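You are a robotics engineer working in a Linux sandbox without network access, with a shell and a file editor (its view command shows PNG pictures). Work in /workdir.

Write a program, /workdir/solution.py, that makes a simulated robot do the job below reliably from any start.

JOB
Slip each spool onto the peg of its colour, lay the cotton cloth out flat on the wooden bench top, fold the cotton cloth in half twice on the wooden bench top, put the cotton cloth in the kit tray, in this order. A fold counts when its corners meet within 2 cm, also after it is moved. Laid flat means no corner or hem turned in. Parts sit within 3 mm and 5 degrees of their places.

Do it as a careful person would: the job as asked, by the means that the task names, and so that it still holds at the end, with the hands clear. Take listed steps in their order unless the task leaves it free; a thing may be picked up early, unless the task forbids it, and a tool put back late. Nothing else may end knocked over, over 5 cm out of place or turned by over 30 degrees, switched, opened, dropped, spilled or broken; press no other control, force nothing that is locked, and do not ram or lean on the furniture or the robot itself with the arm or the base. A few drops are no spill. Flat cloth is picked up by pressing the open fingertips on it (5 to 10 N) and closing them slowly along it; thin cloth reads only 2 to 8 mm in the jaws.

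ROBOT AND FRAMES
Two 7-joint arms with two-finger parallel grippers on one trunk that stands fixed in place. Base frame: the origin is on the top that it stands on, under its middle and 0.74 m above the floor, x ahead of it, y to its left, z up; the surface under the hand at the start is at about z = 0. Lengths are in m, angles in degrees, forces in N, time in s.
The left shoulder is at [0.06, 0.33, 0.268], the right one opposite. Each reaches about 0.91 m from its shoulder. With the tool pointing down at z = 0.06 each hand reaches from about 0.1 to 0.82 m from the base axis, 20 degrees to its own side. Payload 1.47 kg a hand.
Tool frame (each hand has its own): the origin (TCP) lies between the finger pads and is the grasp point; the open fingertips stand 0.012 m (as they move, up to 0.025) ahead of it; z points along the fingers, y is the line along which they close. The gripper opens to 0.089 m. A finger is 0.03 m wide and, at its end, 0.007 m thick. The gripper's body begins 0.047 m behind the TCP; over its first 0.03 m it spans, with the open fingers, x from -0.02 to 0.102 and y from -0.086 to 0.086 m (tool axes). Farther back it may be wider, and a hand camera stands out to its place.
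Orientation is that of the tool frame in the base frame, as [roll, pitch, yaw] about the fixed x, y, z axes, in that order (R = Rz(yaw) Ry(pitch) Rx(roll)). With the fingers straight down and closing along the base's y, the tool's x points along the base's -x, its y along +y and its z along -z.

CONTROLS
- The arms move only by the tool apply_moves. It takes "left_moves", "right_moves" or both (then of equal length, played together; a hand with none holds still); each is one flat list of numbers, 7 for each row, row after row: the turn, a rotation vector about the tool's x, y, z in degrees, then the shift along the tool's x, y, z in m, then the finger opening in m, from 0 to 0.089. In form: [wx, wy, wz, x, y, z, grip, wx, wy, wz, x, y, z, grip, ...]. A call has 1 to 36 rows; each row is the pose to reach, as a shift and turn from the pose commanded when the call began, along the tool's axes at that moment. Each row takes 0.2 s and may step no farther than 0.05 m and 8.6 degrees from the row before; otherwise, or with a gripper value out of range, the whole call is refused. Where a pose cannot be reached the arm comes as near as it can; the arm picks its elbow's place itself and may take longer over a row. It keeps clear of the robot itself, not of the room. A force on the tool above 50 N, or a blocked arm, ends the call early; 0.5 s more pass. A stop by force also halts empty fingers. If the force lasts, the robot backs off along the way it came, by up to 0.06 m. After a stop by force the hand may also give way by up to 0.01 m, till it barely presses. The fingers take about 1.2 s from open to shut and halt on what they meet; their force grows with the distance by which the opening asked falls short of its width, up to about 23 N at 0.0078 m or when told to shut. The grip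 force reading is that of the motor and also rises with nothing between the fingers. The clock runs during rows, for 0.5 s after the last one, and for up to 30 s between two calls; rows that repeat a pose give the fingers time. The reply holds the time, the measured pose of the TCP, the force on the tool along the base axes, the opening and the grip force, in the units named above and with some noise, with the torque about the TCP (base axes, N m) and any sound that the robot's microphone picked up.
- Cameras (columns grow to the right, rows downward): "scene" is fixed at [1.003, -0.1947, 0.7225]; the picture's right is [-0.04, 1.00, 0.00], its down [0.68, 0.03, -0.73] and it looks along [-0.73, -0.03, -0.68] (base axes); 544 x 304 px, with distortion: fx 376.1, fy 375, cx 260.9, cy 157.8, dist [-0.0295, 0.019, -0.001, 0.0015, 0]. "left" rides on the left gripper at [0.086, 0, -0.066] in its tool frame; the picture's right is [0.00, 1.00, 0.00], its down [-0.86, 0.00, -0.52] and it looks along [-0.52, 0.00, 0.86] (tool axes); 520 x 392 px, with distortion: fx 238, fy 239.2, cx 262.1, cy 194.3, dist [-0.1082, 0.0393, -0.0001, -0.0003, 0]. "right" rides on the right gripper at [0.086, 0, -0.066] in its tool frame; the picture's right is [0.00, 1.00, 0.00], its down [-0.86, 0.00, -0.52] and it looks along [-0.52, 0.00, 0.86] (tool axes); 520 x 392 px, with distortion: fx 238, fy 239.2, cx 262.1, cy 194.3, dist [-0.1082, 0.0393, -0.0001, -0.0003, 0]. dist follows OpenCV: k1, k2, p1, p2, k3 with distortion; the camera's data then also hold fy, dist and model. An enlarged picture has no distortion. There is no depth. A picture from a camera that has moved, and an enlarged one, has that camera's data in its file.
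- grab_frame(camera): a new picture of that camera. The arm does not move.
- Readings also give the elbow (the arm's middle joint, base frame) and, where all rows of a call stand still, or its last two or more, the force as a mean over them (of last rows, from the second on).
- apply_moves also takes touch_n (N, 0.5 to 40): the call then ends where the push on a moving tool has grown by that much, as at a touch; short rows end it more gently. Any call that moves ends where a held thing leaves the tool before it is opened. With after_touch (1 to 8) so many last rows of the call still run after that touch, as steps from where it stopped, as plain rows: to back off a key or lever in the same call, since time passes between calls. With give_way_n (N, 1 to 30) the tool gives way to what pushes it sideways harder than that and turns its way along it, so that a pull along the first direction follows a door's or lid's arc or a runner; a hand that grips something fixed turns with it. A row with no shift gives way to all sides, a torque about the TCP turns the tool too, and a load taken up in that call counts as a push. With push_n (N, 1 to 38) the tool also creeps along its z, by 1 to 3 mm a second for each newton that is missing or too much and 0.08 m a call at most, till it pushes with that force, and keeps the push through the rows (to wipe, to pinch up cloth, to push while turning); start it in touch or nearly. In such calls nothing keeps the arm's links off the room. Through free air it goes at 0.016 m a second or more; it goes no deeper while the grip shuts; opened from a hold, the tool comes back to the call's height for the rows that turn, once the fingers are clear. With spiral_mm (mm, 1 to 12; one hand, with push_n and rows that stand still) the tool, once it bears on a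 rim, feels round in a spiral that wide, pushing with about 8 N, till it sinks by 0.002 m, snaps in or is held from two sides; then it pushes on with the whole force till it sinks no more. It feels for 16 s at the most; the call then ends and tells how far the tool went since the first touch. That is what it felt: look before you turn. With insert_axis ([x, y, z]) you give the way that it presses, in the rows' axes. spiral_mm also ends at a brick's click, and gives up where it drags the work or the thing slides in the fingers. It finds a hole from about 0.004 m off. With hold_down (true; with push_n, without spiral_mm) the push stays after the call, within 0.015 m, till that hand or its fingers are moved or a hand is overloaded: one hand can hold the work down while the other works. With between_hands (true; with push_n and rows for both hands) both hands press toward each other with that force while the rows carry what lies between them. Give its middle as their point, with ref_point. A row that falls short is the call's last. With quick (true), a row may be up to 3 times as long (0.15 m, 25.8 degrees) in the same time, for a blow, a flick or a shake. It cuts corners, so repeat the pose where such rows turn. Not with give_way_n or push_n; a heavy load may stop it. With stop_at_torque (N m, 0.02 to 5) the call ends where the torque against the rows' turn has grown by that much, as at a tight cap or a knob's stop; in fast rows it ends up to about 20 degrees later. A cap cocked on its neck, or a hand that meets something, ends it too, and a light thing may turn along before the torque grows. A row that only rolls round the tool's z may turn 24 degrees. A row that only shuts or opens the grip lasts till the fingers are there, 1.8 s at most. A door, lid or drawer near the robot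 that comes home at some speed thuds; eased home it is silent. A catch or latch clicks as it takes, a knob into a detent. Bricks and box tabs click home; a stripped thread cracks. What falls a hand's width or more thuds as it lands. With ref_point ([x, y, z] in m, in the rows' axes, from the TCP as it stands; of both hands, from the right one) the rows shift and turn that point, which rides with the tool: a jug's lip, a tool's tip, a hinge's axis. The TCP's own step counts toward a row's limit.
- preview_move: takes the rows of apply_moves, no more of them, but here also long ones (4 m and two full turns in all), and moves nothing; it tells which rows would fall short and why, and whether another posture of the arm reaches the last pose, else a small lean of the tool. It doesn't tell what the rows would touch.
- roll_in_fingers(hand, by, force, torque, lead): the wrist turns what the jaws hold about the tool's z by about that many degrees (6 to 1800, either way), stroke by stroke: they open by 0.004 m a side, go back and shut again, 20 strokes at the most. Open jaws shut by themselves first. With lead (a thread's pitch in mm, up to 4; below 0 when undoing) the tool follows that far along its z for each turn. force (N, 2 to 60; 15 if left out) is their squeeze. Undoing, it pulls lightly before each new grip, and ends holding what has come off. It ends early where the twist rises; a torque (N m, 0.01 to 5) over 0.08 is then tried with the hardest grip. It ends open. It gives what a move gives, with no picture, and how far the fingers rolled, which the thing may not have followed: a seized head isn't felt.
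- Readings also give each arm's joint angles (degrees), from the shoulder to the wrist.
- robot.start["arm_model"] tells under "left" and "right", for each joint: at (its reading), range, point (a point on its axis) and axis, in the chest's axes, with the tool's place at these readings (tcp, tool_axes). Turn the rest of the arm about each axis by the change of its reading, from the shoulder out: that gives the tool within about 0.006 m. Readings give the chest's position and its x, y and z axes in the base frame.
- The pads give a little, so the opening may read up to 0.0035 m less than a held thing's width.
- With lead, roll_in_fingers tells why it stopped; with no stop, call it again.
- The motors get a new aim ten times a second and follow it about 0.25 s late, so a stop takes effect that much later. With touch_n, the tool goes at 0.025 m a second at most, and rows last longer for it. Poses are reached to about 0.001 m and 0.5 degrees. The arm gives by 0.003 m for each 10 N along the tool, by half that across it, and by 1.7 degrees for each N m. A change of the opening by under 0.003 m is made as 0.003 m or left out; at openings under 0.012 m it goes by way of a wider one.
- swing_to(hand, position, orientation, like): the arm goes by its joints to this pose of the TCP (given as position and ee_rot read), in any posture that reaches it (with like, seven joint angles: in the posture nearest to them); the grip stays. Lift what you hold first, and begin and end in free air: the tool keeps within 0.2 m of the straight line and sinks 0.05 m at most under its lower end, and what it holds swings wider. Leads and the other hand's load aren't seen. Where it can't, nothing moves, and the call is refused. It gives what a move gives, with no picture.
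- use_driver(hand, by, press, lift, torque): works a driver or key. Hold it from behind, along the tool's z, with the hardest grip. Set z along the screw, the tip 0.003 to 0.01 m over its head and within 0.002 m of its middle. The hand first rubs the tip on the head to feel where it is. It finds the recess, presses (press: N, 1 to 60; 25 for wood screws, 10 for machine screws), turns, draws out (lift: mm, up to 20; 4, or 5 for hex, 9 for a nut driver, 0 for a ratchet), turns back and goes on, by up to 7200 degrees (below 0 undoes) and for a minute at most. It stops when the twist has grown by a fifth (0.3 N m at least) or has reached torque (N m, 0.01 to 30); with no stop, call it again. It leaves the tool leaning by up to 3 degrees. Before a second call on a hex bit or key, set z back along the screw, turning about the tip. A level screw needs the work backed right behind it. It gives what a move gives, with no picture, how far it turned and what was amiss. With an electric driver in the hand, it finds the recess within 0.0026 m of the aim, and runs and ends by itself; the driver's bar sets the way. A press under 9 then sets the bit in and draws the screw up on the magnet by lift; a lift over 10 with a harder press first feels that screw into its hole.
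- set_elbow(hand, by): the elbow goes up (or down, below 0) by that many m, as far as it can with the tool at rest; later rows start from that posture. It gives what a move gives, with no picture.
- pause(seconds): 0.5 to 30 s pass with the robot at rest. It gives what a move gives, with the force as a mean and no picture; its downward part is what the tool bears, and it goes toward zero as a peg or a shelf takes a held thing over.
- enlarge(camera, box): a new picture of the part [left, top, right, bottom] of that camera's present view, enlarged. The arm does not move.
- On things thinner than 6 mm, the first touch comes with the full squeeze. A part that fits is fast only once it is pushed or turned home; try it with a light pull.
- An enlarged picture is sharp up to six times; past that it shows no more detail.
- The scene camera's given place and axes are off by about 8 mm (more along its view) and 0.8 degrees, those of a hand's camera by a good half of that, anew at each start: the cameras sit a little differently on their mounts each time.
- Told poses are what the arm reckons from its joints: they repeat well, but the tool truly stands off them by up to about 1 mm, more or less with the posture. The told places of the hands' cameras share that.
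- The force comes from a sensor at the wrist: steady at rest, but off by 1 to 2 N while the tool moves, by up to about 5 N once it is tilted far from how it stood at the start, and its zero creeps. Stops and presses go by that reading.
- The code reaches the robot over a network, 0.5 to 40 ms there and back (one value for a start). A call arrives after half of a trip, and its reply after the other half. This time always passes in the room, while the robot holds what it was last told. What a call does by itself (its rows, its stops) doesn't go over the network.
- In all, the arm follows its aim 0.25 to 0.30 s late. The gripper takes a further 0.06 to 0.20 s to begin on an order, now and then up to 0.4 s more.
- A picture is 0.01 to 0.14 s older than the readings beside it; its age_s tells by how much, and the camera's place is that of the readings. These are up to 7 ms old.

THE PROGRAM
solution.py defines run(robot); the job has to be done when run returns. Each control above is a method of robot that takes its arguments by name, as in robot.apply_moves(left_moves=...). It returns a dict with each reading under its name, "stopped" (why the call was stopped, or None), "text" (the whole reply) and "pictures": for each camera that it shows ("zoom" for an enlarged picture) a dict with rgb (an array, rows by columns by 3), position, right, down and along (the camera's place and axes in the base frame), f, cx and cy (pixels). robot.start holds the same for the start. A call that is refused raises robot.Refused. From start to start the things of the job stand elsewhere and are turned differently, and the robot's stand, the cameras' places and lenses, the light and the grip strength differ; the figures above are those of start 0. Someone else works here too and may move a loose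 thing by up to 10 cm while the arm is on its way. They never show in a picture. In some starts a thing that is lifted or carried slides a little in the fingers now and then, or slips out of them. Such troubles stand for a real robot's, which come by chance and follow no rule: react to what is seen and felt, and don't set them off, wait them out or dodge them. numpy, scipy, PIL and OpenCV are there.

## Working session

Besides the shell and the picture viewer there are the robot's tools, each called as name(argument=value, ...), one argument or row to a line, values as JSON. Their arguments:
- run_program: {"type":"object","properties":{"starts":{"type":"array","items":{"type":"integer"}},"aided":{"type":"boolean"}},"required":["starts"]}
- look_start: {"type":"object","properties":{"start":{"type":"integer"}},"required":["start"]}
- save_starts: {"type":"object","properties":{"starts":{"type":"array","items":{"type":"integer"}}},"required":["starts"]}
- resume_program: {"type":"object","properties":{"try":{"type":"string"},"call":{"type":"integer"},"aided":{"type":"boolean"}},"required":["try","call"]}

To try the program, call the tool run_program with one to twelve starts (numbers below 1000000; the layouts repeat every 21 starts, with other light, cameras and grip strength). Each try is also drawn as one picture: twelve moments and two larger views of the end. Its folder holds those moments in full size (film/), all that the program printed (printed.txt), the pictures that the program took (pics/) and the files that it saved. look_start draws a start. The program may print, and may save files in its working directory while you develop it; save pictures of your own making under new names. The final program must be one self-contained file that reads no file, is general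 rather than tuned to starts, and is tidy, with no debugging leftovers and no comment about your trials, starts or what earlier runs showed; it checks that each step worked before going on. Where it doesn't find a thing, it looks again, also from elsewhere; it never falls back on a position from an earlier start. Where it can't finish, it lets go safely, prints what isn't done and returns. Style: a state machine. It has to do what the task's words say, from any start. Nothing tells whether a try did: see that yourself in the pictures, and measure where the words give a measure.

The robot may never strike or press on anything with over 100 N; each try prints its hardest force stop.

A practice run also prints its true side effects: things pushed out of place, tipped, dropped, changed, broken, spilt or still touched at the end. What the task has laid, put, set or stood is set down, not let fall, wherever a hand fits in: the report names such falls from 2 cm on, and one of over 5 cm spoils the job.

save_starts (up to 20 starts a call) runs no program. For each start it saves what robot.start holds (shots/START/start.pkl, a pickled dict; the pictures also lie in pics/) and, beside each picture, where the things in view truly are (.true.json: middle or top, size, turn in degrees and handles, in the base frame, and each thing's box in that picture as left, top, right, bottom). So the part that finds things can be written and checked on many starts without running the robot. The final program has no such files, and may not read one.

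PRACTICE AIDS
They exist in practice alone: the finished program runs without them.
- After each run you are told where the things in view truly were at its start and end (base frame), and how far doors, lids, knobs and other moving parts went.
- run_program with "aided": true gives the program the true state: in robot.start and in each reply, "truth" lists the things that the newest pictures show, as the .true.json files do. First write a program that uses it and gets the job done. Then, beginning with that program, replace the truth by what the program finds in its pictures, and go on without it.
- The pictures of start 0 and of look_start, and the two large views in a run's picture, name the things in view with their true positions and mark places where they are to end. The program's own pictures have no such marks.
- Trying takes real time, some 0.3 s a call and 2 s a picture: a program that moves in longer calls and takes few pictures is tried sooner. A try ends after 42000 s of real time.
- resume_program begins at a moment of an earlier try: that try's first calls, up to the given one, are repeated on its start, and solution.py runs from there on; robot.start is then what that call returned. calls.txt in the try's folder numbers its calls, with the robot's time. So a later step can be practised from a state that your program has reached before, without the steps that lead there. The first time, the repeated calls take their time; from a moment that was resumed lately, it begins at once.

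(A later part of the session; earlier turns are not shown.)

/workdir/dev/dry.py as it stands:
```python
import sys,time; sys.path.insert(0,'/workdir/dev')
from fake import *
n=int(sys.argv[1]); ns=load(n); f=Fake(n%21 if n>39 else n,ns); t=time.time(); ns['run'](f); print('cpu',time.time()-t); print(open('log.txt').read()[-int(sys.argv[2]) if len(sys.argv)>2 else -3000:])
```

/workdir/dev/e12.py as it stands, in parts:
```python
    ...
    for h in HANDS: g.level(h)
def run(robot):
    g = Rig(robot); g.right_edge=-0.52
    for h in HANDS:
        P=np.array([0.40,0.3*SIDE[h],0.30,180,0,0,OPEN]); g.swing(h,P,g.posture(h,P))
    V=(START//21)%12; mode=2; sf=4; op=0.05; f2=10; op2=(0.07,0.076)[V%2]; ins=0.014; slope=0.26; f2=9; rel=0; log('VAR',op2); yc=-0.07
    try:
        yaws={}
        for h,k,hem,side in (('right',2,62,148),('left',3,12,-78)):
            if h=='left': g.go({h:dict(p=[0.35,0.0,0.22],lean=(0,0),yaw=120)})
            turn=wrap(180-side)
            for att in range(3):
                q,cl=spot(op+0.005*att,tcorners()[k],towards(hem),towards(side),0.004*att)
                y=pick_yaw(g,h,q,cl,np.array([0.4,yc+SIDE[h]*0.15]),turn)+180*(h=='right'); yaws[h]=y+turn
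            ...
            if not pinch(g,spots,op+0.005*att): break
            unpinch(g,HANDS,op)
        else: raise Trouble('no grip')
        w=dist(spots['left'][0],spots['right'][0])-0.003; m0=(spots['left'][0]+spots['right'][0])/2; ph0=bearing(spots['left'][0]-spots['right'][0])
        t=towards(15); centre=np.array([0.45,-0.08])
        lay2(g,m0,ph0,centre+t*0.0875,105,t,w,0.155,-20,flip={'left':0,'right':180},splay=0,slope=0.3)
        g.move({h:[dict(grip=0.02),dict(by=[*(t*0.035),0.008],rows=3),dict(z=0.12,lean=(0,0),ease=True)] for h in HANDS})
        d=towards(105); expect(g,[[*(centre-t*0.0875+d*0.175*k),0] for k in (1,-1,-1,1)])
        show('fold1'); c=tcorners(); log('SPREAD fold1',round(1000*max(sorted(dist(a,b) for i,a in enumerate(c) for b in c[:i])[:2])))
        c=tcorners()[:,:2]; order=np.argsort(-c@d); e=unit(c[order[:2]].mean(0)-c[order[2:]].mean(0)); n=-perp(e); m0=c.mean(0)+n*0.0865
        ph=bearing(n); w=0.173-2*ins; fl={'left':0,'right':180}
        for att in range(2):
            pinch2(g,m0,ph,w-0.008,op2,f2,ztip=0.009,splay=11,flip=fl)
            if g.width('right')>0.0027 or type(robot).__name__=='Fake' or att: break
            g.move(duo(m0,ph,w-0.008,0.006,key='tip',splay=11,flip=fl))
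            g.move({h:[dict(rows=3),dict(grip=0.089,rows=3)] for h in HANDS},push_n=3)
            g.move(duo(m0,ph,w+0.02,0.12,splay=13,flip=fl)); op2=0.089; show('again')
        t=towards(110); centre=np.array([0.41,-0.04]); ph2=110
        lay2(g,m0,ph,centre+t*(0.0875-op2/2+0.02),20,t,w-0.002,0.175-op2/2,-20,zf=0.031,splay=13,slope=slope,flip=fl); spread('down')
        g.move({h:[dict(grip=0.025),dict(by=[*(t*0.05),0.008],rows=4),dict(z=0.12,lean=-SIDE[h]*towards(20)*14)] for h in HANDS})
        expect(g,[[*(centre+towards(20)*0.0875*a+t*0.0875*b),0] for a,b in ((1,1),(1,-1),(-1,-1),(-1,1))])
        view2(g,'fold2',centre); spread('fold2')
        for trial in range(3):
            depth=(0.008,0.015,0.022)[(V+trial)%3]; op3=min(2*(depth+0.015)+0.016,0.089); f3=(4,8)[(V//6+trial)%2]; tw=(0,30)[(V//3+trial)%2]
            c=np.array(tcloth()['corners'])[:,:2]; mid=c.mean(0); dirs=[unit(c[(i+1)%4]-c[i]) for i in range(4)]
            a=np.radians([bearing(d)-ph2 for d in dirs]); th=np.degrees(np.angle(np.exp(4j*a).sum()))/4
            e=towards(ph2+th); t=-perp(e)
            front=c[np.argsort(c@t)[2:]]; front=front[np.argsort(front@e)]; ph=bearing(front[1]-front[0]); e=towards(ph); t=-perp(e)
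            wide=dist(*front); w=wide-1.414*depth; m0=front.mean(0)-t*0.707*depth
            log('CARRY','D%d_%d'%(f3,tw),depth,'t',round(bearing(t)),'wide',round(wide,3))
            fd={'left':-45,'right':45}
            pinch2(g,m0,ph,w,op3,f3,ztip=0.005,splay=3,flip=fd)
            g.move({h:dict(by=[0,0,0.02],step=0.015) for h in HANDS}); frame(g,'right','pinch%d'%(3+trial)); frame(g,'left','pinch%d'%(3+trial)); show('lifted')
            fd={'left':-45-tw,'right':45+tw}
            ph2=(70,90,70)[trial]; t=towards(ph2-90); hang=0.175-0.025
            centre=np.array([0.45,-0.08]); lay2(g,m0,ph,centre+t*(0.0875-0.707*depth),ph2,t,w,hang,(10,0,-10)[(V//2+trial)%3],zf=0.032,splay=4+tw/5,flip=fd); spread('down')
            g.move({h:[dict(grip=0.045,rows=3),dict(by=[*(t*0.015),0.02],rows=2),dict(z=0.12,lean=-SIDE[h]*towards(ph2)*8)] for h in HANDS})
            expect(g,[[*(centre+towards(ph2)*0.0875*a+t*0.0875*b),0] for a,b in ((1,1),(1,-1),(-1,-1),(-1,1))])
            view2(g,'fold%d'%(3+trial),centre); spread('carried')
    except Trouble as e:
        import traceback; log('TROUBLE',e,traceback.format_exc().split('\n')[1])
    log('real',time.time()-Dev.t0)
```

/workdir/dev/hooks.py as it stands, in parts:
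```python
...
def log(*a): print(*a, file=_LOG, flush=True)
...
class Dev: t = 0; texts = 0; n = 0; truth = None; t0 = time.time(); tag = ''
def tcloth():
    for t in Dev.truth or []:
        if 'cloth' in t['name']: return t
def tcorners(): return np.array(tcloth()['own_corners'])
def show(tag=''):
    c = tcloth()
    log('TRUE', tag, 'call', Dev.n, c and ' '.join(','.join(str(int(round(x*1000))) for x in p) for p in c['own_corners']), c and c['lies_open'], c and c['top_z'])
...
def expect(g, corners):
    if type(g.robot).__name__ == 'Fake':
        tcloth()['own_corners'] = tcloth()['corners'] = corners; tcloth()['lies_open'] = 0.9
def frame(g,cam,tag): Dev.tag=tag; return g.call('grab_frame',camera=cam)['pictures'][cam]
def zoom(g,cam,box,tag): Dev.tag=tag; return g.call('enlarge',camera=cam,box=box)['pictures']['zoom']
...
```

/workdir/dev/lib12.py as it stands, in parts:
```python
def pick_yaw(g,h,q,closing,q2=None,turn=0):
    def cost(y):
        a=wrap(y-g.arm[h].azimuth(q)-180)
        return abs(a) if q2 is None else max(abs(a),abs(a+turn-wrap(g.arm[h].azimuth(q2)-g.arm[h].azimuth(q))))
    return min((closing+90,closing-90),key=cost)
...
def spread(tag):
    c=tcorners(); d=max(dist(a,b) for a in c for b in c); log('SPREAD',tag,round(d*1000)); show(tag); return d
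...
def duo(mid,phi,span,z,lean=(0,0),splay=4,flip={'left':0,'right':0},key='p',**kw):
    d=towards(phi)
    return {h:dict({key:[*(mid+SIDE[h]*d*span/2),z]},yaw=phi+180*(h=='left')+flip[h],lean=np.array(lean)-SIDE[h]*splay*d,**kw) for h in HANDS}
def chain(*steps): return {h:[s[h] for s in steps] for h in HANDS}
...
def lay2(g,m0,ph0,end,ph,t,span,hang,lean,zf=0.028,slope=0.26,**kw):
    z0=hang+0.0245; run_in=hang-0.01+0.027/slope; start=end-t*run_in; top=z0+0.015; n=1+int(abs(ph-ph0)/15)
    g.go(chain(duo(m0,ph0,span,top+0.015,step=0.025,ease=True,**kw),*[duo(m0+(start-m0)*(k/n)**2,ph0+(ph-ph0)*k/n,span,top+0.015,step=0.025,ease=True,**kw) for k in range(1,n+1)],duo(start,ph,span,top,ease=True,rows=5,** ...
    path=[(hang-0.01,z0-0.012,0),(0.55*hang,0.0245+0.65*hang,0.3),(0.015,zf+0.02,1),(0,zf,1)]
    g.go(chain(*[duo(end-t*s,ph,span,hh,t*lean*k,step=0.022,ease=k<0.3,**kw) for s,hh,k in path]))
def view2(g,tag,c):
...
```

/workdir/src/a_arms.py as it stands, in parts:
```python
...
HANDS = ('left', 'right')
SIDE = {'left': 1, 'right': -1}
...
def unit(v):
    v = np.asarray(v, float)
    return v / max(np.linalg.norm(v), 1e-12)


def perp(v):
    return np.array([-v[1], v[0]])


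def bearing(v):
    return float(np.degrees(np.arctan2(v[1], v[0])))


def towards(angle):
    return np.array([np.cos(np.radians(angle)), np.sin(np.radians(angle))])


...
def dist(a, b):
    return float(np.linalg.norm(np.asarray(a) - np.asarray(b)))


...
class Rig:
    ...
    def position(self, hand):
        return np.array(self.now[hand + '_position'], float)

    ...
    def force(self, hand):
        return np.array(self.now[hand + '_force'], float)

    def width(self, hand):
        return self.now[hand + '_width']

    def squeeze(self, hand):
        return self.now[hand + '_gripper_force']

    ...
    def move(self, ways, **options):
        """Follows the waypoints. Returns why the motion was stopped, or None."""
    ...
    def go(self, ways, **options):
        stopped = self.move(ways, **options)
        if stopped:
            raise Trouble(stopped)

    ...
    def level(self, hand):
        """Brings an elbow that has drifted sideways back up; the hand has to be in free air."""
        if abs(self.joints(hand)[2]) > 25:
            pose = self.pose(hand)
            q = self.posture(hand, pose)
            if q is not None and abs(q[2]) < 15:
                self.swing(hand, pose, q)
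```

```bash
cd /workdir; python3 - <<'E'
s=open('dev/e12.py').read()
a=s.index('def run(robot):'); b=s.index("        show('fold1'); c=tcorners()")
head=s[a:b]
head=head.replace("op2=(0.07,0.076)[V%2]; ","").replace("log('VAR',op2); ","")
head=head.replace("    try:\n        yaws={}","    try: spools(g,V)\n    except Trouble as e: log('TROUBLE spools',e)\n    try:\n        g.go({'left':dict(z=0.2)}); g.go({'left':dict(p=[0.40,0.3,0.3],yaw=180,lean=(0,0),grip=0.06)})\n        yaws={}")
pre='''
def spools(g,V):
    h='left'; u=towards(-10); v=perp(u); c=np.array([0.463,0.331])
    for k,(q,a) in enumerate(zip(([0.507,0.232],[0.514,0.332],[0.38,0.264],[0.422,0.358]),(.09,.03,-.03,-.09))):
        err=(0,0.0012,0.0024,0.0036)[(k+V)%4]*towards(V*67+k*90); peg=c+0.1275*v+a*u+err
        g.go({h:[dict(p=[*q,0.11],yaw=180,grip=0.056,lean=(0,0)),dict(z=0.052,step=0.03),dict(grip=0.0)]})
        w=g.width(h)
        g.go({h:[dict(z=0.115),dict(p=[*peg,0.115]),dict(z=0.101),dict(rows=2)]})
        st=g.move({h:dict(z=0.05,step=0.004)},touch_n=3); z1=g.position(h)[2]; txt=''
        if z1>0.07:
            g.move({h:dict(rows=4)},push_n=8,spiral_mm=6); txt=g.now['text'][:420].replace('\\n',' ')
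            if 0.058<g.position(h)[2]<0.092: g.move({h:dict(z=0.05,step=0.004)},touch_n=4)
        log('SPOOL',k,'err',round(np.linalg.norm(err)*1000,1),'w',w,'z1',z1,'end',(g.position(h)-[*(peg-err),0]).round(4).tolist(),g.force(h).tolist(),txt)
        g.move({h:[dict(grip=0.045),dict(z=0.11)]})
    log('SPOOLS',[(t['centre'],t['tilt']) for t in Dev.truth or [] if 'spool' in t['name']])
def shut(g,h,force=None,shift=None,op=0.05):
    o=dict(push_n=force) if force else {}
    if shift is None: g.move({h:[dict(rows=6 if force else 1),dict(grip=0.0)]},**o)
    else: g.move({h:[dict(rows=6),dict(grip=0.0,by=[*shift,0],rows=int(op/0.012)),dict(rows=2)]},**o)
    for _ in range(2):
        if g.width(h)>0.018: log('RECLOSE',g.width(h)); g.move({h:[dict(rows=2,grip=g.width(h)),dict(grip=0.0)]},**o)
'''
tail='''        show('fold1'); c=tcorners(); log('SPREAD fold1',round(1000*max(sorted(dist(a,b) for i,a in enumerate(c) for b in c[:i])[:2])))
        opc=(0.05,0.065)[V%2]; inh=(0.017,0.028)[V//2%2]; zs,up=((0.005,0),(0.009,0),(0.007,0.015))[V//4]; log('VAR',opc,inh,zs,up)
        c=tcorners()[:,:2]; order=np.argsort(-c@d); e=unit(c[order[:2]].mean(0)-c[order[2:]].mean(0)); n=-perp(e)
        qc=c.mean(0)+n*(0.175-0.016); qh=c.mean(0)+n*inh; m0=(qc+qh)/2; ph=bearing(n); w=dist(qc,qh); fl={'left':0,'right':180}; sp=14
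        g.go({h:dict(x,p=[m0[0],m0[1]+SIDE[h]*0.17,0.2]) for h,x in duo(m0,ph,w,0.2,grip=0.06,ease=True,flip=fl).items()})
        for h in HANDS: g.level(h)
        low=duo(m0,ph,w,0.024,key='tip',splay=sp,flip=fl); low['left']['grip']=opc; low['right']['grip']=0.062
        g.go(chain(duo(m0,ph,w+0.03,0.12,splay=sp+3,flip=fl),low))
        g.go({'left':dict(tip=[*qc,0.008])}); c0=tcorners()
        shut(g,'left',8); g.move({'left':dict(by=[0,0,0.005+up],grip=0.0,rows=2)})
        dd=(tcorners()-c0)[:,:2]; log('TENT',g.width('left'),g.squeeze('left'),(dd@e*1000).round().tolist(),(dd@n*1000).round().tolist(),tcloth()['top_z'])
        g.go({'right':[dict(tip=[*qh,zs+0.0045],step=0.012),dict(rows=2)]}); frame(g,'right','tent')
        shut(g,'right')
        dd=(tcorners()-c0)[:,:2]; log('SKIM',g.width('right'),g.squeeze('right'),g.force('right').tolist(),(dd@e*1000).round().tolist(),(dd@n*1000).round().tolist(),tcloth()['top_z'])
        t=towards(110); centre=np.array([0.41,-0.04]); ph2=110
        w=dist(g.position('left')[:2],g.position('right')[:2])
        lay2(g,m0,ph,centre+t*(0.0875-0.008),20,t,w-0.002,0.15,-20,zf=0.031,splay=sp,slope=slope,flip=fl); spread('down')
        for h in HANDS: log('PINCH1',0,0,'w',g.width(h),g.squeeze(h))
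        g.move({h:[dict(grip=0.025),dict(by=[*(t*0.04),0.008],rows=4),dict(z=0.12,lean=-SIDE[h]*towards(20)*14)] for h in HANDS})
        expect(g,[[*(centre-towards(20)*0.0875-t*0.0875),0]]*4)
        view2(g,'fold2',centre); spread('fold2')
        g.go({'right':dict(p=[0.40,-0.35,0.25])})
        h='left'; n=towards(20); C=tcorners()[:,:2].mean(0); mid=np.array(tcloth()['centre'][:2]) if type(robot).__name__!='Fake' else centre
        dg=unit(mid-C); C=C+dg*0.245; n=towards(bearing(dg)-45); t=perp(n)
        kind=('along2','along1','diag')[V%3]; op3=(0.05,0.06)[V//3%2]; zc=(0.07,0.10)[V//6]; log('CARRY',kind,op3,zc,C.round(3).tolist())
        if kind=='along2': q=C-t*0.017-n*(op3/2+0.009); cl=n; shift=None
        elif kind=='along1': q=C-n*0.017-t*(op3/2+0.009); cl=t; shift=None
        else: q=C-dg*(op3/2+0.018); cl=dg; shift=-dg*op3/2*0.8
        y=pick_yaw(g,h,q,bearing(cl))
        g.go({h:[dict(p=[*q,0.10],yaw=y,grip=op3,lean=(0,0),ease=True),dict(tip=[*q,0.03],lean=(0,0)),dict(tip=[*q,0.014])]})
        shut(g,h,8,shift,op3); g.move({h:dict(by=[0,0,0.015],grip=0.0,rows=2)}); log('PINCH1',0,0,'w',g.width(h),g.squeeze(h)); spread('lifted')
        here=g.position(h)[:2]; goal=np.array([0.458,0.30])+towards(40)*(0.124-0.04); turn=lambda a:y+a-bearing(dg)
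        g.go({h:[dict(p=[*(here+dg*0.02),zc],step=0.02),dict(p=[0.41,0.19,zc],yaw=turn(85),step=0.025),dict(p=[*(goal-towards(40)*0.12),zc],yaw=turn(50),step=0.025)]}); frame(g,'scene','drag'); spread('mid')
        g.go({h:[dict(p=[*(goal-towards(40)*0.04),0.065],yaw=turn(40),step=0.02),dict(tip=[*goal,0.012],lean=towards(40)*15,step=0.015)]}); spread('down')
        g.move({h:[dict(grip=0.028,rows=2),dict(by=[*(towards(40)*0.005),0.03],rows=2),dict(z=0.14,lean=(0,0))]})
        g.go({h:dict(p=[0.385,0.30,0.36],yaw=180,lean=(16,0),ease=True,grip=0.06)}); zoom(g,h,[110,10,410,236],'fold3'); spread('carried')
    except Trouble as e:
        import traceback; log('TROUBLE',e,traceback.format_exc().split('\\n')[1])
    log('real',time.time()-Dev.t0)
'''
open('dev/e14.py','w').write(pre+head+tail)
E
cat src/a_arms.py dev/hooks.py dev/lib12.py dev/e14.py > solution.py; for s in 20 41 62 83 251; do python3 dev/dry.py $s 100000 | grep -E "TROUBLE|WHY|cpu|Error|CARRY|VAR"; done; python3 dev/dry.py 62 5500 | cut -c1-170; cat dev/spr.py
```

```text
cpu 1.0159387588500977
VAR 0.05 0.017 0.005 0
WHY ('gap', np.float64(-0.009), 'arms', np.float64(0.52), [2, 2], 'wall', [np.float64(0.049), np.float64(0.052)], [[0.4, 0.37, 0.27], [0.4, -0.32, 0.24]])
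TROUBLE no safe path   File "/workdir/solution.py", line 580, in run
cpu 1.0244181156158447
VAR 0.065 0.017 0.005 0
CARRY along1 0.05 0.07 [0.461, 0.07]
cpu 1.3103446960449219
VAR 0.05 0.028 0.005 0
CARRY diag 0.05 0.07 [0.461, 0.07]
cpu 0.9355573654174805
VAR 0.065 0.028 0.005 0
WHY ('gap', np.float64(-0.0), 'arms', np.float64(-0.0), [20, 21], 'wall', [np.float64(0.165), np.float64(0.12)], [[0.53, -0.11, 0.2], [0.39, -0.15, 0.2]])
TROUBLE no safe path   File "/workdir/solution.py", line 575, in run
cpu 0.8410508632659912
VAR 0.065 0.028 0.007 0.015
WHY ('gap', np.float64(-0.0), 'arms', np.float64(-0.0), [20, 21], 'wall', [np.float64(0.165), np.float64(0.12)], [[0.53, -0.11, 0.2], [0.39, -0.15, 0.2]])
TROUBLE no safe path   File "/workdir/solution.py", line 575, in run
cpu 1.0310306549072266
 -0.23, 0.0451] o=[-90, 0, 0] F=[0.0, 0.0, 0.0] w=0.002 gf=22 j=[24, 4, -9, 148, 1, 28, -76]  
PINCH lr 0.045 7 w0 [0.002, 0.002] [22, 22] w [0.002, 0.002] [22, 22]
  [62] t=153.6 l p=[0.2672, 0.0325, 0.1945] o=[-75, 0, 0] F=[0.0, 0.0, 0.0] w=0.002 gf=22 j=[29, -20, 25, 141, 10, 58, 152]  
  [62] t=153.6 r p=[0.3479, -0.2689, 0.1945] o=[-75, -6, -1] F=[0.0, 0.0, 0.0] w=0.002 gf=22 j=[25, -28, -12, 148, -6, 66, -88]  
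TRUE hanging call 62 250,100,0 250,-245,0 580,-245,0 580,100,0 0.9 0.084
  [63] t=157.3 l p=[0.4941, 0.0933, 0.028] o=[-75, -19, -5] F=[0.0, 0.0, 0.0] w=0.002 gf=22 j=[13, 33, 12, 106, 7, 57, 124]  
  [63] t=157.3 r p=[0.5749, -0.208, 0.028] o=[-75, -19, -5] F=[0.0, 0.0, 0.0] w=0.002 gf=22 j=[23, 42, -12, 90, 7, 69, -96]  
  [64] t=159.2 l p=[0.5279, 0.1024, 0.12] o=[-75, 0, 0] F=[0.0, 0.0, 0.0] w=0.02 gf=0 j=[18, 17, 9, 114, -3, 49, 133]  
  [64] t=159.2 r p=[0.6087, -0.199, 0.12] o=[-75, 0, 0] F=[0.0, 0.0, 0.0] w=0.02 gf=0 j=[25, 25, -13, 103, 7, 53, -96]  
TRUE fold1 call 64 320,66,0 411,-272,0 411,-272,0 320,66,0 0.9 0.084
SPREAD fold1 0
VAR 0.05 0.028 0.005 0
  [65] t=162.1 l p=[0.4558, 0.0916, 0.2] o=[-165, -4, -1] F=[0.0, 0.0, 0.0] w=0.06 gf=0 j=[11, 2, 19, 118, 2, 62, 44]  
  [65] t=162.1 r p=[0.4558, -0.2484, 0.2] o=[-165, 4, 1] F=[0.0, 0.0, 0.0] w=0.06 gf=0 j=[32, -14, -19, 137, -6, 53, 1]  
  [66] t=163.8 l p=[0.5244, -0.0601, 0.0491] o=[-165, -14, -4] F=[0.0, 0.0, 0.0] w=0.05 gf=0 j=[22, 47, 19, 81, -3, 63, 54]  
  [66] t=163.8 r p=[0.3878, -0.0967, 0.0467] o=[-165, 14, 4] F=[0.0, 0.0, 0.0] w=0.062 gf=0 j=[33, 4, 1, 153, -25, 11, 42]  
  [67] t=164.5 l p=[0.5244, -0.0601, 0.0331] o=[-165, -14, -4] F=[0.0, 0.0, 0.0] w=0.05 gf=0 j=[23, 48, 19, 81, -3, 61, 54]  
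  [68] t=166.4 l p=[0.5244, -0.0601, 0.0331] o=[-165, -14, -4] F=[0.0, 0.0, 0.0] w=0.002 gf=22 j=[23, 48, 19, 81, -3, 61, 54] push_n=8 
  [69] t=167.3 l p=[0.5244, -0.0601, 0.0381] o=[-165, -14, -4] F=[0.0, 0.0, 0.0] w=0.002 gf=22 j=[23, 48, 19, 81, -3, 62, 54]  
TENT 0.002 22 [0.0, 0.0, 0.0, 0.0] [0.0, 0.0, 0.0, 0.0] 0.084
  [70] t=168.6 r p=[0.3878, -0.0967, 0.0322] o=[-165, 14, 4] F=[0.0, 0.0, 0.0] w=0.062 gf=0 j=[33, 7, -1, 153, -30, 8, 47]  
  [72] t=169.5 r p=[0.3878, -0.0967, 0.0322] o=[-165, 14, 4] F=[0.0, 0.0, 0.0] w=0.002 gf=22 j=[33, 7, -1, 153, -30, 8, 47]  
SKIM 0.002 22 [0.0, 0.0, 0.0] [0.0, 0.0, 0.0, 0.0] [0.0, 0.0, 0.0, 0.0] 0.084
  [73] t=173.4 l p=[0.5317, -0.1706, 0.1895] o=[-160, -7, -10] F=[0.0, 0.0, 0.0] w=0.002 gf=22 j=[32, 49, 20, 55, -3, 76, 66]  
  [73] t=173.4 r p=[0.4007, -0.2183, 0.1895] o=[-160, 11, 4] F=[0.0, 0.0, 0.0] w=0.002 gf=22 j=[29, -28, -11, 153, -7, 43, 3]  
TRUE hanging call 73 320,66,0 411,-272,0 411,-272,0 320,66,0 0.9 0.084
  [74] t=177.1 l p=[0.4483, 0.0586, 0.031] o=[-160, -6, -24] F=[0.0, 0.0, 0.0] w=0.002 gf=22 j=[-2, 22, 31, 132, 29, 27, 20]  
  [74] t=177.1 r p=[0.3173, 0.0109, 0.031] o=[-160, 20, -14] F=[0.0, 0.0, 0.0] w=0.002 gf=22 j=[37, 18, 25, 133, -48, 45, 80]  
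SPREAD down 350
TRUE down call 74 320,66,0 411,-272,0 411,-272,0 320,66,0 0.9 0.084
PINCH1 0 0 w 0.002 22
PINCH1 0 0 w 0.002 22
  [75] t=179.2 l p=[0.4347, 0.0961, 0.12] o=[-160, -13, -5] F=[0.0, 0.0, 0.0] w=0.025 gf=0 j=[3, 11, 25, 123, 7, 57, 44]  
  [75] t=179.2 r p=[0.3036, 0.0484, 0.12] o=[-160, 13, 5] F=[0.0, 0.0, 0.0] w=0.025 gf=0 j=[27, 0, 32, 140, -17, 30, 54]  
  [76] t=180.3 l p=[0.4347, 0.1961, 0.18] o=[-160, 0, 0] F=[0.0, 0.0, 0.0] w=0.025 gf=0 j=[-2, -11, 21, 136, 5, 54, 36]  
  [77] t=181.4 r p=[0.3036, -0.0516, 0.18] o=[-160, 0, 0] F=[0.0, 0.0, 0.0] w=0.025 gf=0 j=[24, -17, 23, 141, 8, 55, 22]  
  [78] t=182.9 l p=[0.4, 0.36, 0.28] o=[180, 0, 0] F=[0.0, 0.0, 0.0] w=0.025 gf=0 j=[-7, -27, 2, 134, 1, 73, -6]  
  [78] t=182.9 r p=[0.385, -0.04, 0.36] o=[-180, 16, 0] F=[0.0, 0.0, 0.0] w=0.06 gf=0 j=[16, -20, 26, 117, -2, 69, 42]  
TRUE fold2 call 79 358,-152,0 358,-152,0 358,-152,0 358,-152,0 0.9 0.084
  [80] t=184.4 r p=[0.43, -0.21, 0.25] o=[-180, 0, 0] F=[0.0, 0.0, 0.0] w=0.06 gf=0 j=[10, -16, 7, 130, 2, 66, 16]  
SPREAD fold2 0
TRUE fold2 call 80 358,-152,0 358,-152,0 358,-152,0 358,-152,0 0.9 0.084
  [81] t=185.7 r p=[0.4, -0.35, 0.25] o=[-180, 0, 0] F=[0.0, 0.0, 0.0] w=0.06 gf=0 j=[3, -26, -6, 138, -3, 68, -1]  
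CARRY diag 0.05 0.07 [0.461, 0.07]
  [82] t=188.6 l p=[0.4431, 0.0309, 0.0369] o=[155, 0, 0] F=[0.0, 0.0, 0.0] w=0.05 gf=0 j=[14, 23, 24, 125, -16, 35, 24]  
  [83] t=191.5 l p=[0.4346, 0.0128, 0.0369] o=[155, 0, 0] F=[0.0, 0.0, 0.0] w=0.002 gf=22 j=[16, 24, 24, 123, -16, 36, 27] push_n=8 
  [84] t=192.4 l p=[0.4346, 0.0128, 0.0519] o=[155, 0, 0] F=[0.0, 0.0, 0.0] w=0.002 gf=22 j=[16, 22, 25, 123, -15, 38, 26]  
PINCH1 0 0 w 0.002 22
SPREAD lifted 0
TRUE lifted call 84 358,-152,0 358,-152,0 358,-152,0 358,-152,0 0.9 0.084
  [85] t=195.7 l p=[0.4304, 0.2769, 0.07] o=[140, 0, 0] F=[0.0, 0.0, 0.0] w=0.002 gf=22 j=[-5, -1, 13, 148, 0, 33, -32]  
SPREAD mid 0
TRUE mid call 86 358,-152,0 358,-152,0 358,-152,0 358,-152,0 0.9 0.084
  [87] t=197.8 l p=[0.5175, 0.3499, 0.0372] o=[130, 11, 10] F=[0.0, 0.0, 0.0] w=0.002 gf=22 j=[-2, 14, -1, 140, -32, 17, -22]  
SPREAD down 0
TRUE down call 87 358,-152,0 358,-152,0 358,-152,0 358,-152,0 0.9 0.084
  [88] t=199.5 l p=[0.5213, 0.3531, 0.14] o=[130, 0, 0] F=[0.0, 0.0, 0.0] w=0.028 gf=0 j=[-11, 5, 8, 126, -1, 49, -52]  
  [89] t=201.4 l p=[0.385, 0.3, 0.36] o=[180, 0, 2] F=[0.0, 0.0, 0.0] w=0.06 gf=0 j=[-12, -30, 14, 122, 5, 87, 0]  
SPREAD carried 0
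TRUE carried call 90 358,-152,0 358,-152,0 358,-152,0 358,-152,0 0.9 0.084
real 1.032973051071167

import sys,glob,re
run=sys.argv[1]
for d in sorted(glob.glob(f'runs/{run}_start*'),key=lambda d:int(d.split('start')[-1])):
    out=[d.split('start')[-1]]
    for l in open(d+'/log.txt'):
        w=l.split()
        if l.startswith('VAR'): out.append(' '.join(w[1:]))
        if l.startswith('TRUE flat'): out.append('flat'+w[-2])
        if l.startswith('PINCH1'): out.append('w=%s/%s'%(w[-2],w[-1]))
        if l.startswith('SPREAD'): out.append(w[1][:5]+':'+w[2])
        if l.startswith('CARRY'): out.append('\n    '+' '.join(w[1:3]))
        if l.startswith(('TROUBLE','RECLOSE')): out.append(l.strip()[:90])
    print(*out)
```

```bash
cd /workdir; sed -i "/g.go({'right':dict(p=\[0.40,-0.35,0.25\])})/d; s/fl={'left':0,'right':180}; sp=14/fl={'left':0,'right':180}; sp=13 if inh<0.02 else 16/; s/^def spools(g,V):/_g3=Rig.gap\nRig.gap=lambda s,b:_g3(s,b)+0.005\ndef spools(g,V):/" dev/e14.py; cat src/a_arms.py dev/hooks.py dev/lib12.py dev/e14.py > solution.py; for s in 20 41 62 83 104 125 146 167 188 209 230 251; do python3 dev/dry.py $s 100000 | grep -E "TROUBLE|WHY|Error|CARRY|VAR"|tr '\n' ' '; echo; done
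```

```text
VAR 0.05 0.017 0.005 0 CARRY along2 0.05 0.07 [0.461, 0.07] 
VAR 0.065 0.017 0.005 0 CARRY along1 0.05 0.07 [0.461, 0.07] 
VAR 0.05 0.028 0.005 0 CARRY diag 0.05 0.07 [0.461, 0.07] 
VAR 0.065 0.028 0.005 0 CARRY along2 0.06 0.07 [0.461, 0.07] 
VAR 0.05 0.017 0.009 0 CARRY along1 0.06 0.07 [0.461, 0.07] 
VAR 0.065 0.017 0.009 0 CARRY diag 0.06 0.07 [0.461, 0.07] 
VAR 0.05 0.028 0.009 0 CARRY along2 0.05 0.1 [0.461, 0.07] 
VAR 0.065 0.028 0.009 0 CARRY along1 0.05 0.1 [0.461, 0.07] 
VAR 0.05 0.017 0.007 0.015 CARRY diag 0.05 0.1 [0.461, 0.07] 
VAR 0.065 0.017 0.007 0.015 CARRY along2 0.06 0.1 [0.461, 0.07] 
VAR 0.05 0.028 0.007 0.015 CARRY along1 0.06 0.1 [0.461, 0.07] 
VAR 0.065 0.028 0.007 0.015 CARRY diag 0.06 0.1 [0.461, 0.07] 
```

run_program(
  starts=[20,41,62,83,104,125,146,167,188,209,230,251],
  aided=true,
)

```text
start 20: the program ran to its end; ended at 206 s after 71 calls; force stops 0; side effects: none; picture: runs/020_start20/film.png
truly, at the start (base frame, m): twine spool middle [0.507, 0.232, 0.027], turned 170.0 degrees; twine spool middle [0.514, 0.332, 0.027], turned 170.0 degrees; twine spool middle [0.38, 0.264, 0.027], turned 170.0 degrees; twine spool middle [0.422, 0.358, 0.027], turned 170.0 degrees; cotton cloth middle [0.284, -0.3, 0.026], its own corners [[0.187, -0.368, 0.001], [0.284, -0.344, 0.02], [0.389, -0.386, 0.002], [0.233, -0.181, 0.001]], 28% lying open; wooden bench top top [0.218, 0.18, 0.0], turned 90.0 degrees; kit tray top [0.458, 0.3, 0.006], turned -10.0 degrees; kit tray middle [0.463, 0.331, 0.025], turned -10.0 degrees
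truly, at the end (base frame, m): twine spool middle [0.578, 0.442, 0.027], turned 165.0 degrees; twine spool middle [0.519, 0.451, 0.027], turned 168.0 degrees; twine spool middle [0.46, 0.461, 0.027], turned 170.0 degrees; twine spool middle [0.401, 0.472, 0.027], turned 168.0 degrees; cotton cloth middle [0.455, -0.039, 0.007], its own corners [[0.419, -0.114, 0.001], [0.442, -0.143, 0.037], [0.47, -0.153, 0.013], [0.438, -0.107, 0.001]], 26% lying open; wooden bench top top [0.218, 0.18, 0.0], turned 90.0 degrees; kit tray top [0.464, 0.301, 0.006], turned -9.0 degrees; kit tray middle [0.469, 0.332, 0.025], turned -9.0 degrees

start 41: the program ran to its end; ended at 231 s after 72 calls; force stops 0; side effects: none; picture: runs/020_start41/film.png
truly, at the start (base frame, m): twine spool middle [0.507, 0.232, 0.027], turned 170.0 degrees; twine spool middle [0.514, 0.332, 0.027], turned 170.0 degrees; twine spool middle [0.38, 0.264, 0.027], turned 170.0 degrees; twine spool middle [0.422, 0.358, 0.027], turned 170.0 degrees; cotton cloth middle [0.284, -0.3, 0.026], its own corners [[0.187, -0.368, 0.001], [0.284, -0.344, 0.02], [0.389, -0.386, 0.002], [0.233, -0.181, 0.001]], 28% lying open; wooden bench top top [0.218, 0.18, 0.0], turned 90.0 degrees; kit tray top [0.458, 0.3, 0.006], turned -10.0 degrees; kit tray middle [0.463, 0.331, 0.025], turned -10.0 degrees
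truly, at the end (base frame, m): twine spool middle [0.58, 0.436, 0.027], turned 167.0 degrees; twine spool middle [0.522, 0.45, 0.027], turned 165.0 degrees; twine spool middle [0.462, 0.462, 0.027], turned 167.0 degrees; twine spool middle [0.404, 0.475, 0.027], turned 168.0 degrees; cotton cloth middle [0.468, -0.05, 0.011], its own corners [[0.448, -0.093, 0.002], [0.484, -0.17, 0.004], [0.492, -0.176, 0.002], [0.457, -0.089, 0.001]], 26% lying open; wooden bench top top [0.218, 0.18, 0.0], turned 90.0 degrees; kit tray top [0.458, 0.301, 0.006], turned -12.0 degrees; kit tray middle [0.464, 0.332, 0.025], turned -12.0 degrees

start 62: the program ran to its end; ended at 200 s after 57 calls; force stops 0; side effects: kit cloth is still touched; picture: runs/020_start62/film.png
truly, at the start (base frame, m): twine spool middle [0.507, 0.232, 0.027], turned 170.0 degrees; twine spool middle [0.514, 0.332, 0.027], turned 170.0 degrees; twine spool middle [0.38, 0.264, 0.027], turned 170.0 degrees; twine spool middle [0.422, 0.358, 0.027], turned 170.0 degrees; cotton cloth middle [0.284, -0.3, 0.026], its own corners [[0.187, -0.368, 0.001], [0.284, -0.344, 0.02], [0.389, -0.386, 0.002], [0.233, -0.181, 0.001]], 28% lying open; wooden bench top top [0.218, 0.18, 0.0], turned 90.0 degrees; kit tray top [0.458, 0.3, 0.006], turned -10.0 degrees; kit tray middle [0.463, 0.331, 0.025], turned -10.0 degrees
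truly, at the end (base frame, m): twine spool middle [0.572, 0.431, 0.027], turned 167.0 degrees; twine spool middle [0.513, 0.444, 0.027], turned 167.0 degrees; twine spool middle [0.453, 0.455, 0.027], turned 168.0 degrees; twine spool middle [0.395, 0.468, 0.027], turned 167.0 degrees; cotton cloth middle [0.434, -0.053, 0.008], its own corners [[0.36, -0.134, 0.001], [0.375, -0.159, 0.023], [0.473, -0.167, 0.001], [0.46, -0.082, 0.001]], 29% lying open; wooden bench top top [0.218, 0.18, 0.0], turned 90.0 degrees; kit tray top [0.451, 0.294, 0.006], turned -12.0 degrees; kit tray middle [0.458, 0.325, 0.025], turned -12.0 degrees

start 83: the program ran to its end; ended at 212 s after 72 calls; force stops 0; side effects: none; picture: runs/020_start83/film.png
truly, at the start (base frame, m): twine spool middle [0.507, 0.232, 0.027], turned 170.0 degrees; twine spool middle [0.514, 0.332, 0.027], turned 170.0 degrees; twine spool middle [0.38, 0.264, 0.027], turned 170.0 degrees; twine spool middle [0.422, 0.358, 0.027], turned 170.0 degrees; cotton cloth middle [0.284, -0.3, 0.026], its own corners [[0.187, -0.368, 0.001], [0.284, -0.344, 0.02], [0.389, -0.386, 0.002], [0.233, -0.181, 0.001]], 28% lying open; wooden bench top top [0.218, 0.18, 0.0], turned 90.0 degrees; kit tray top [0.458, 0.3, 0.006], turned -10.0 degrees; kit tray middle [0.463, 0.331, 0.025], turned -10.0 degrees
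truly, at the end (base frame, m): twine spool middle [0.572, 0.438, 0.027], turned 168.0 degrees; twine spool middle [0.513, 0.449, 0.027], turned 170.0 degrees; twine spool middle [0.454, 0.458, 0.027], turned 167.0 degrees; twine spool middle [0.394, 0.468, 0.027], turned 167.0 degrees; cotton cloth middle [0.464, 0.261, 0.015], its own corners [[0.403, 0.183, 0.007], [0.406, 0.174, 0.038], [0.407, 0.152, 0.048], [0.402, 0.181, 0.021]], 25% lying open; wooden bench top top [0.218, 0.18, 0.0], turned 90.0 degrees; kit tray top [0.456, 0.297, 0.006], turned -10.0 degrees; kit tray middle [0.462, 0.328, 0.025], turned -10.0 degrees

start 104: the program ran to its end; ended at 207 s after 71 calls; force stops 0; side effects: none; picture: runs/020_start104/film.png
truly, at the start (base frame, m): twine spool middle [0.507, 0.232, 0.027], turned 170.0 degrees; twine spool middle [0.514, 0.332, 0.027], turned 170.0 degrees; twine spool middle [0.38, 0.264, 0.027], turned 170.0 degrees; twine spool middle [0.422, 0.358, 0.027], turned 170.0 degrees; cotton cloth middle [0.284, -0.3, 0.026], its own corners [[0.187, -0.368, 0.001], [0.284, -0.344, 0.02], [0.389, -0.386, 0.002], [0.233, -0.181, 0.001]], 28% lying open; wooden bench top top [0.218, 0.18, 0.0], turned 90.0 degrees; kit tray top [0.458, 0.3, 0.006], turned -10.0 degrees; kit tray middle [0.463, 0.331, 0.025], turned -10.0 degrees
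truly, at the end (base frame, m): twine spool middle [0.575, 0.435, 0.027], turned 168.0 degrees; twine spool middle [0.516, 0.447, 0.027], turned 168.0 degrees; twine spool middle [0.457, 0.458, 0.027], turned 169.0 degrees; twine spool middle [0.398, 0.471, 0.027], turned 168.0 degrees; cotton cloth middle [0.477, -0.076, 0.001], its own corners [[0.344, 0.069, 0.001], [0.449, -0.258, 0.012], [0.451, -0.266, 0.004], [0.344, 0.063, 0.001]], 51% lying open; wooden bench top top [0.218, 0.18, 0.0], turned 90.0 degrees; kit tray top [0.455, 0.297, 0.006], turned -11.0 degrees; kit tray middle [0.461, 0.328, 0.025], turned -11.0 degrees

start 125: the program ran to its end; ended at 208 s after 72 calls; force stops 0; side effects: none; picture: runs/020_start125/film.png
truly, at the start (base frame, m): twine spool middle [0.507, 0.232, 0.027], turned 170.0 degrees; twine spool middle [0.514, 0.332, 0.027], turned 170.0 degrees; twine spool middle [0.38, 0.264, 0.027], turned 170.0 degrees; twine spool middle [0.422, 0.358, 0.027], turned 170.0 degrees; cotton cloth middle [0.284, -0.3, 0.026], its own corners [[0.187, -0.368, 0.001], [0.284, -0.344, 0.02], [0.389, -0.386, 0.002], [0.233, -0.181, 0.001]], 28% lying open; wooden bench top top [0.218, 0.18, 0.0], turned 90.0 degrees; kit tray top [0.458, 0.3, 0.006], turned -10.0 degrees; kit tray middle [0.463, 0.331, 0.025], turned -10.0 degrees
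truly, at the end (base frame, m): twine spool middle [0.577, 0.435, 0.027], turned 168.0 degrees; twine spool middle [0.518, 0.446, 0.027], turned 168.0 degrees; twine spool middle [0.459, 0.457, 0.027], turned 168.0 degrees; twine spool middle [0.399, 0.467, 0.027], turned 168.0 degrees; cotton cloth middle [0.47, 0.306, 0.013], its own corners [[0.362, 0.262, 0.007], [0.37, 0.233, 0.008], [0.425, 0.189, 0.01], [0.421, 0.219, 0.007]], 29% lying open; wooden bench top top [0.218, 0.18, 0.0], turned 90.0 degrees; kit tray top [0.459, 0.295, 0.006], turned -10.0 degrees; kit tray middle [0.464, 0.326, 0.025], turned -10.0 degrees

start 146: the program ran to its end; ended at 201 s after 57 calls; force stops 0; side effects: kit cloth is still touched; picture: runs/020_start146/film.png
truly, at the start (base frame, m): twine spool middle [0.507, 0.232, 0.027], turned 170.0 degrees; twine spool middle [0.514, 0.332, 0.027], turned 170.0 degrees; twine spool middle [0.38, 0.264, 0.027], turned 170.0 degrees; twine spool middle [0.422, 0.358, 0.027], turned 170.0 degrees; cotton cloth middle [0.284, -0.3, 0.026], its own corners [[0.187, -0.368, 0.001], [0.284, -0.344, 0.02], [0.389, -0.386, 0.002], [0.233, -0.181, 0.001]], 28% lying open; wooden bench top top [0.218, 0.18, 0.0], turned 90.0 degrees; kit tray top [0.458, 0.3, 0.006], turned -10.0 degrees; kit tray middle [0.463, 0.331, 0.025], turned -10.0 degrees
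truly, at the end (base frame, m): twine spool middle [0.579, 0.431, 0.027], turned 167.0 degrees; twine spool middle [0.52, 0.443, 0.027], turned 166.0 degrees; twine spool middle [0.461, 0.453, 0.027], turned 167.0 degrees; twine spool middle [0.401, 0.464, 0.027], turned 167.0 degrees; cotton cloth middle [0.431, -0.059, 0.01], its own corners [[0.371, -0.164, 0.001], [0.385, -0.167, 0.011], [0.466, -0.172, 0.003], [0.443, -0.14, 0.001]], 27% lying open; wooden bench top top [0.218, 0.18, 0.0], turned 90.0 degrees; kit tray top [0.461, 0.292, 0.006], turned -11.0 degrees; kit tray middle [0.467, 0.323, 0.025], turned -11.0 degrees

start 167: the program ran to its end; ended at 167 s after 55 calls; force stops 0; side effects: kit cloth is still touched; picture: runs/020_start167/film.png
truly, at the start (base frame, m): twine spool middle [0.507, 0.232, 0.027], turned 170.0 degrees; twine spool middle [0.514, 0.332, 0.027], turned 170.0 degrees; twine spool middle [0.38, 0.264, 0.027], turned 170.0 degrees; twine spool middle [0.422, 0.358, 0.027], turned 170.0 degrees; cotton cloth middle [0.284, -0.3, 0.026], its own corners [[0.187, -0.368, 0.001], [0.284, -0.344, 0.02], [0.389, -0.386, 0.002], [0.233, -0.181, 0.001]], 28% lying open; wooden bench top top [0.218, 0.18, 0.0], turned 90.0 degrees; kit tray top [0.458, 0.3, 0.006], turned -10.0 degrees; kit tray middle [0.463, 0.331, 0.025], turned -10.0 degrees
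truly, at the end (base frame, m): twine spool middle [0.574, 0.442, 0.027], turned 166.0 degrees; twine spool middle [0.515, 0.452, 0.027], turned 170.0 degrees; twine spool middle [0.456, 0.462, 0.027], turned 169.0 degrees; twine spool middle [0.396, 0.472, 0.027], turned 168.0 degrees; cotton cloth middle [0.428, -0.055, 0.008], its own corners [[0.361, -0.147, 0.001], [0.388, -0.173, 0.01], [0.459, -0.182, 0.001], [0.427, -0.094, 0.001]], 30% lying open; kit tray top [0.457, 0.301, 0.006], turned -10.0 degrees; kit tray middle [0.463, 0.332, 0.025], turned -10.0 degrees

start 188: the program ran to its end; ended at 207 s after 71 calls; force stops 0; side effects: none; picture: runs/020_start188/film.png
truly, at the start (base frame, m): twine spool middle [0.507, 0.232, 0.027], turned 170.0 degrees; twine spool middle [0.514, 0.332, 0.027], turned 170.0 degrees; twine spool middle [0.38, 0.264, 0.027], turned 170.0 degrees; twine spool middle [0.422, 0.358, 0.027], turned 170.0 degrees; cotton cloth middle [0.284, -0.3, 0.026], its own corners [[0.187, -0.368, 0.001], [0.284, -0.344, 0.02], [0.389, -0.386, 0.002], [0.233, -0.181, 0.001]], 28% lying open; wooden bench top top [0.218, 0.18, 0.0], turned 90.0 degrees; kit tray top [0.458, 0.3, 0.006], turned -10.0 degrees; kit tray middle [0.463, 0.331, 0.025], turned -10.0 degrees
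truly, at the end (base frame, m): twine spool middle [0.572, 0.441, 0.027], turned 170.0 degrees; twine spool middle [0.513, 0.45, 0.027], turned 170.0 degrees; twine spool middle [0.453, 0.46, 0.027], turned 166.0 degrees; twine spool middle [0.394, 0.471, 0.027], turned 167.0 degrees; cotton cloth middle [0.448, 0.283, 0.011], its own corners [[0.33, 0.237, 0.007], [0.346, 0.242, 0.015], [0.426, 0.173, 0.043], [0.423, 0.164, 0.034]], 31% lying open; wooden bench top top [0.218, 0.18, 0.0], turned 90.0 degrees; kit tray top [0.456, 0.299, 0.006], turned -10.0 degrees; kit tray middle [0.461, 0.33, 0.025], turned -10.0 degrees

start 209: the program ran to its end; ended at 191 s after 70 calls; force stops 0; side effects: none; picture: runs/020_start209/film.png
truly, at the start (base frame, m): twine spool middle [0.507, 0.232, 0.027], turned 170.0 degrees; twine spool middle [0.514, 0.332, 0.027], turned 170.0 degrees; twine spool middle [0.38, 0.264, 0.027], turned 170.0 degrees; twine spool middle [0.422, 0.358, 0.027], turned 170.0 degrees; cotton cloth middle [0.284, -0.3, 0.026], its own corners [[0.187, -0.368, 0.001], [0.284, -0.344, 0.02], [0.389, -0.386, 0.002], [0.233, -0.181, 0.001]], 28% lying open; wooden bench top top [0.218, 0.18, 0.0], turned 90.0 degrees; kit tray top [0.458, 0.3, 0.006], turned -10.0 degrees; kit tray middle [0.463, 0.331, 0.025], turned -10.0 degrees
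truly, at the end (base frame, m): twine spool middle [0.575, 0.439, 0.027], turned 170.0 degrees; twine spool middle [0.516, 0.45, 0.027], turned 169.0 degrees; twine spool middle [0.457, 0.46, 0.027], turned 168.0 degrees; twine spool middle [0.397, 0.471, 0.027], turned 169.0 degrees; cotton cloth middle [0.464, 0.266, 0.014], its own corners [[0.39, 0.19, 0.007], [0.379, 0.19, 0.033], [0.384, 0.179, 0.043], [0.393, 0.191, 0.008]], 24% lying open; wooden bench top top [0.218, 0.18, 0.0], turned 90.0 degrees; kit tray top [0.458, 0.299, 0.006], turned -10.0 degrees; kit tray middle [0.463, 0.33, 0.025], turned -10.0 degrees

start 230: the program ran to its end; ended at 147 s after 52 calls; force stops 1, the hardest at 64 N; side effects: kit twine yellow is still touched; picture: runs/020_start230/film.png
truly, at the start (base frame, m): twine spool middle [0.507, 0.232, 0.027], turned 170.0 degrees; twine spool middle [0.514, 0.332, 0.027], turned 170.0 degrees; twine spool middle [0.38, 0.264, 0.027], turned 170.0 degrees; twine spool middle [0.422, 0.358, 0.027], turned 170.0 degrees; cotton cloth middle [0.284, -0.3, 0.026], its own corners [[0.187, -0.368, 0.001], [0.284, -0.344, 0.02], [0.389, -0.386, 0.002], [0.233, -0.181, 0.001]], 28% lying open; wooden bench top top [0.218, 0.18, 0.0], turned 90.0 degrees; kit tray top [0.458, 0.3, 0.006], turned -10.0 degrees; kit tray middle [0.463, 0.331, 0.025], turned -10.0 degrees
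truly, at the end (base frame, m): twine spool middle [0.532, 0.286, 0.027], turned 163.0 degrees; twine spool middle [0.555, 0.353, 0.027], turned 169.0 degrees; twine spool middle [0.381, 0.264, 0.027], turned 170.0 degrees; twine spool middle [0.422, 0.358, 0.027], turned 170.0 degrees; cotton cloth middle [0.484, -0.053, 0.011], its own corners [[0.464, -0.081, 0.003], [0.484, -0.163, 0.008], [0.503, -0.177, 0.003], [0.47, -0.078, 0.001]], 24% lying open; wooden bench top top [0.218, 0.18, 0.0], turned 90.0 degrees; kit tray top [0.458, 0.3, 0.006], turned -10.0 degrees; kit tray middle [0.463, 0.331, 0.025], turned -10.0 degrees

start 251: the program ran to its end; ended at 220 s after 73 calls; force stops 0; side effects: none; picture: runs/020_start251/film.png
truly, at the start (base frame, m): twine spool middle [0.507, 0.232, 0.027], turned 170.0 degrees; twine spool middle [0.514, 0.332, 0.027], turned 170.0 degrees; twine spool middle [0.38, 0.264, 0.027], turned 170.0 degrees; twine spool middle [0.422, 0.358, 0.027], turned 170.0 degrees; cotton cloth middle [0.284, -0.3, 0.026], its own corners [[0.187, -0.368, 0.001], [0.284, -0.344, 0.02], [0.389, -0.386, 0.002], [0.233, -0.181, 0.001]], 28% lying open; kit tray top [0.458, 0.3, 0.006], turned -10.0 degrees; kit tray middle [0.463, 0.331, 0.025], turned -10.0 degrees
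truly, at the end (base frame, m): twine spool middle [0.574, 0.435, 0.027], turned 167.0 degrees; twine spool middle [0.514, 0.445, 0.027], turned 168.0 degrees; twine spool middle [0.455, 0.456, 0.027], turned 168.0 degrees; twine spool middle [0.396, 0.467, 0.027], turned 168.0 degrees; cotton cloth middle [0.465, -0.074, 0.001], its own corners [[0.347, 0.084, 0.002], [0.418, -0.253, 0.012], [0.419, -0.259, 0.004], [0.346, 0.08, 0.001]], 51% lying open; wooden bench top top [0.218, 0.18, 0.0], turned 90.0 degrees; kit tray top [0.457, 0.295, 0.006], turned -10.0 degrees; kit tray middle [0.462, 0.326, 0.025], turned -10.0 degrees
```

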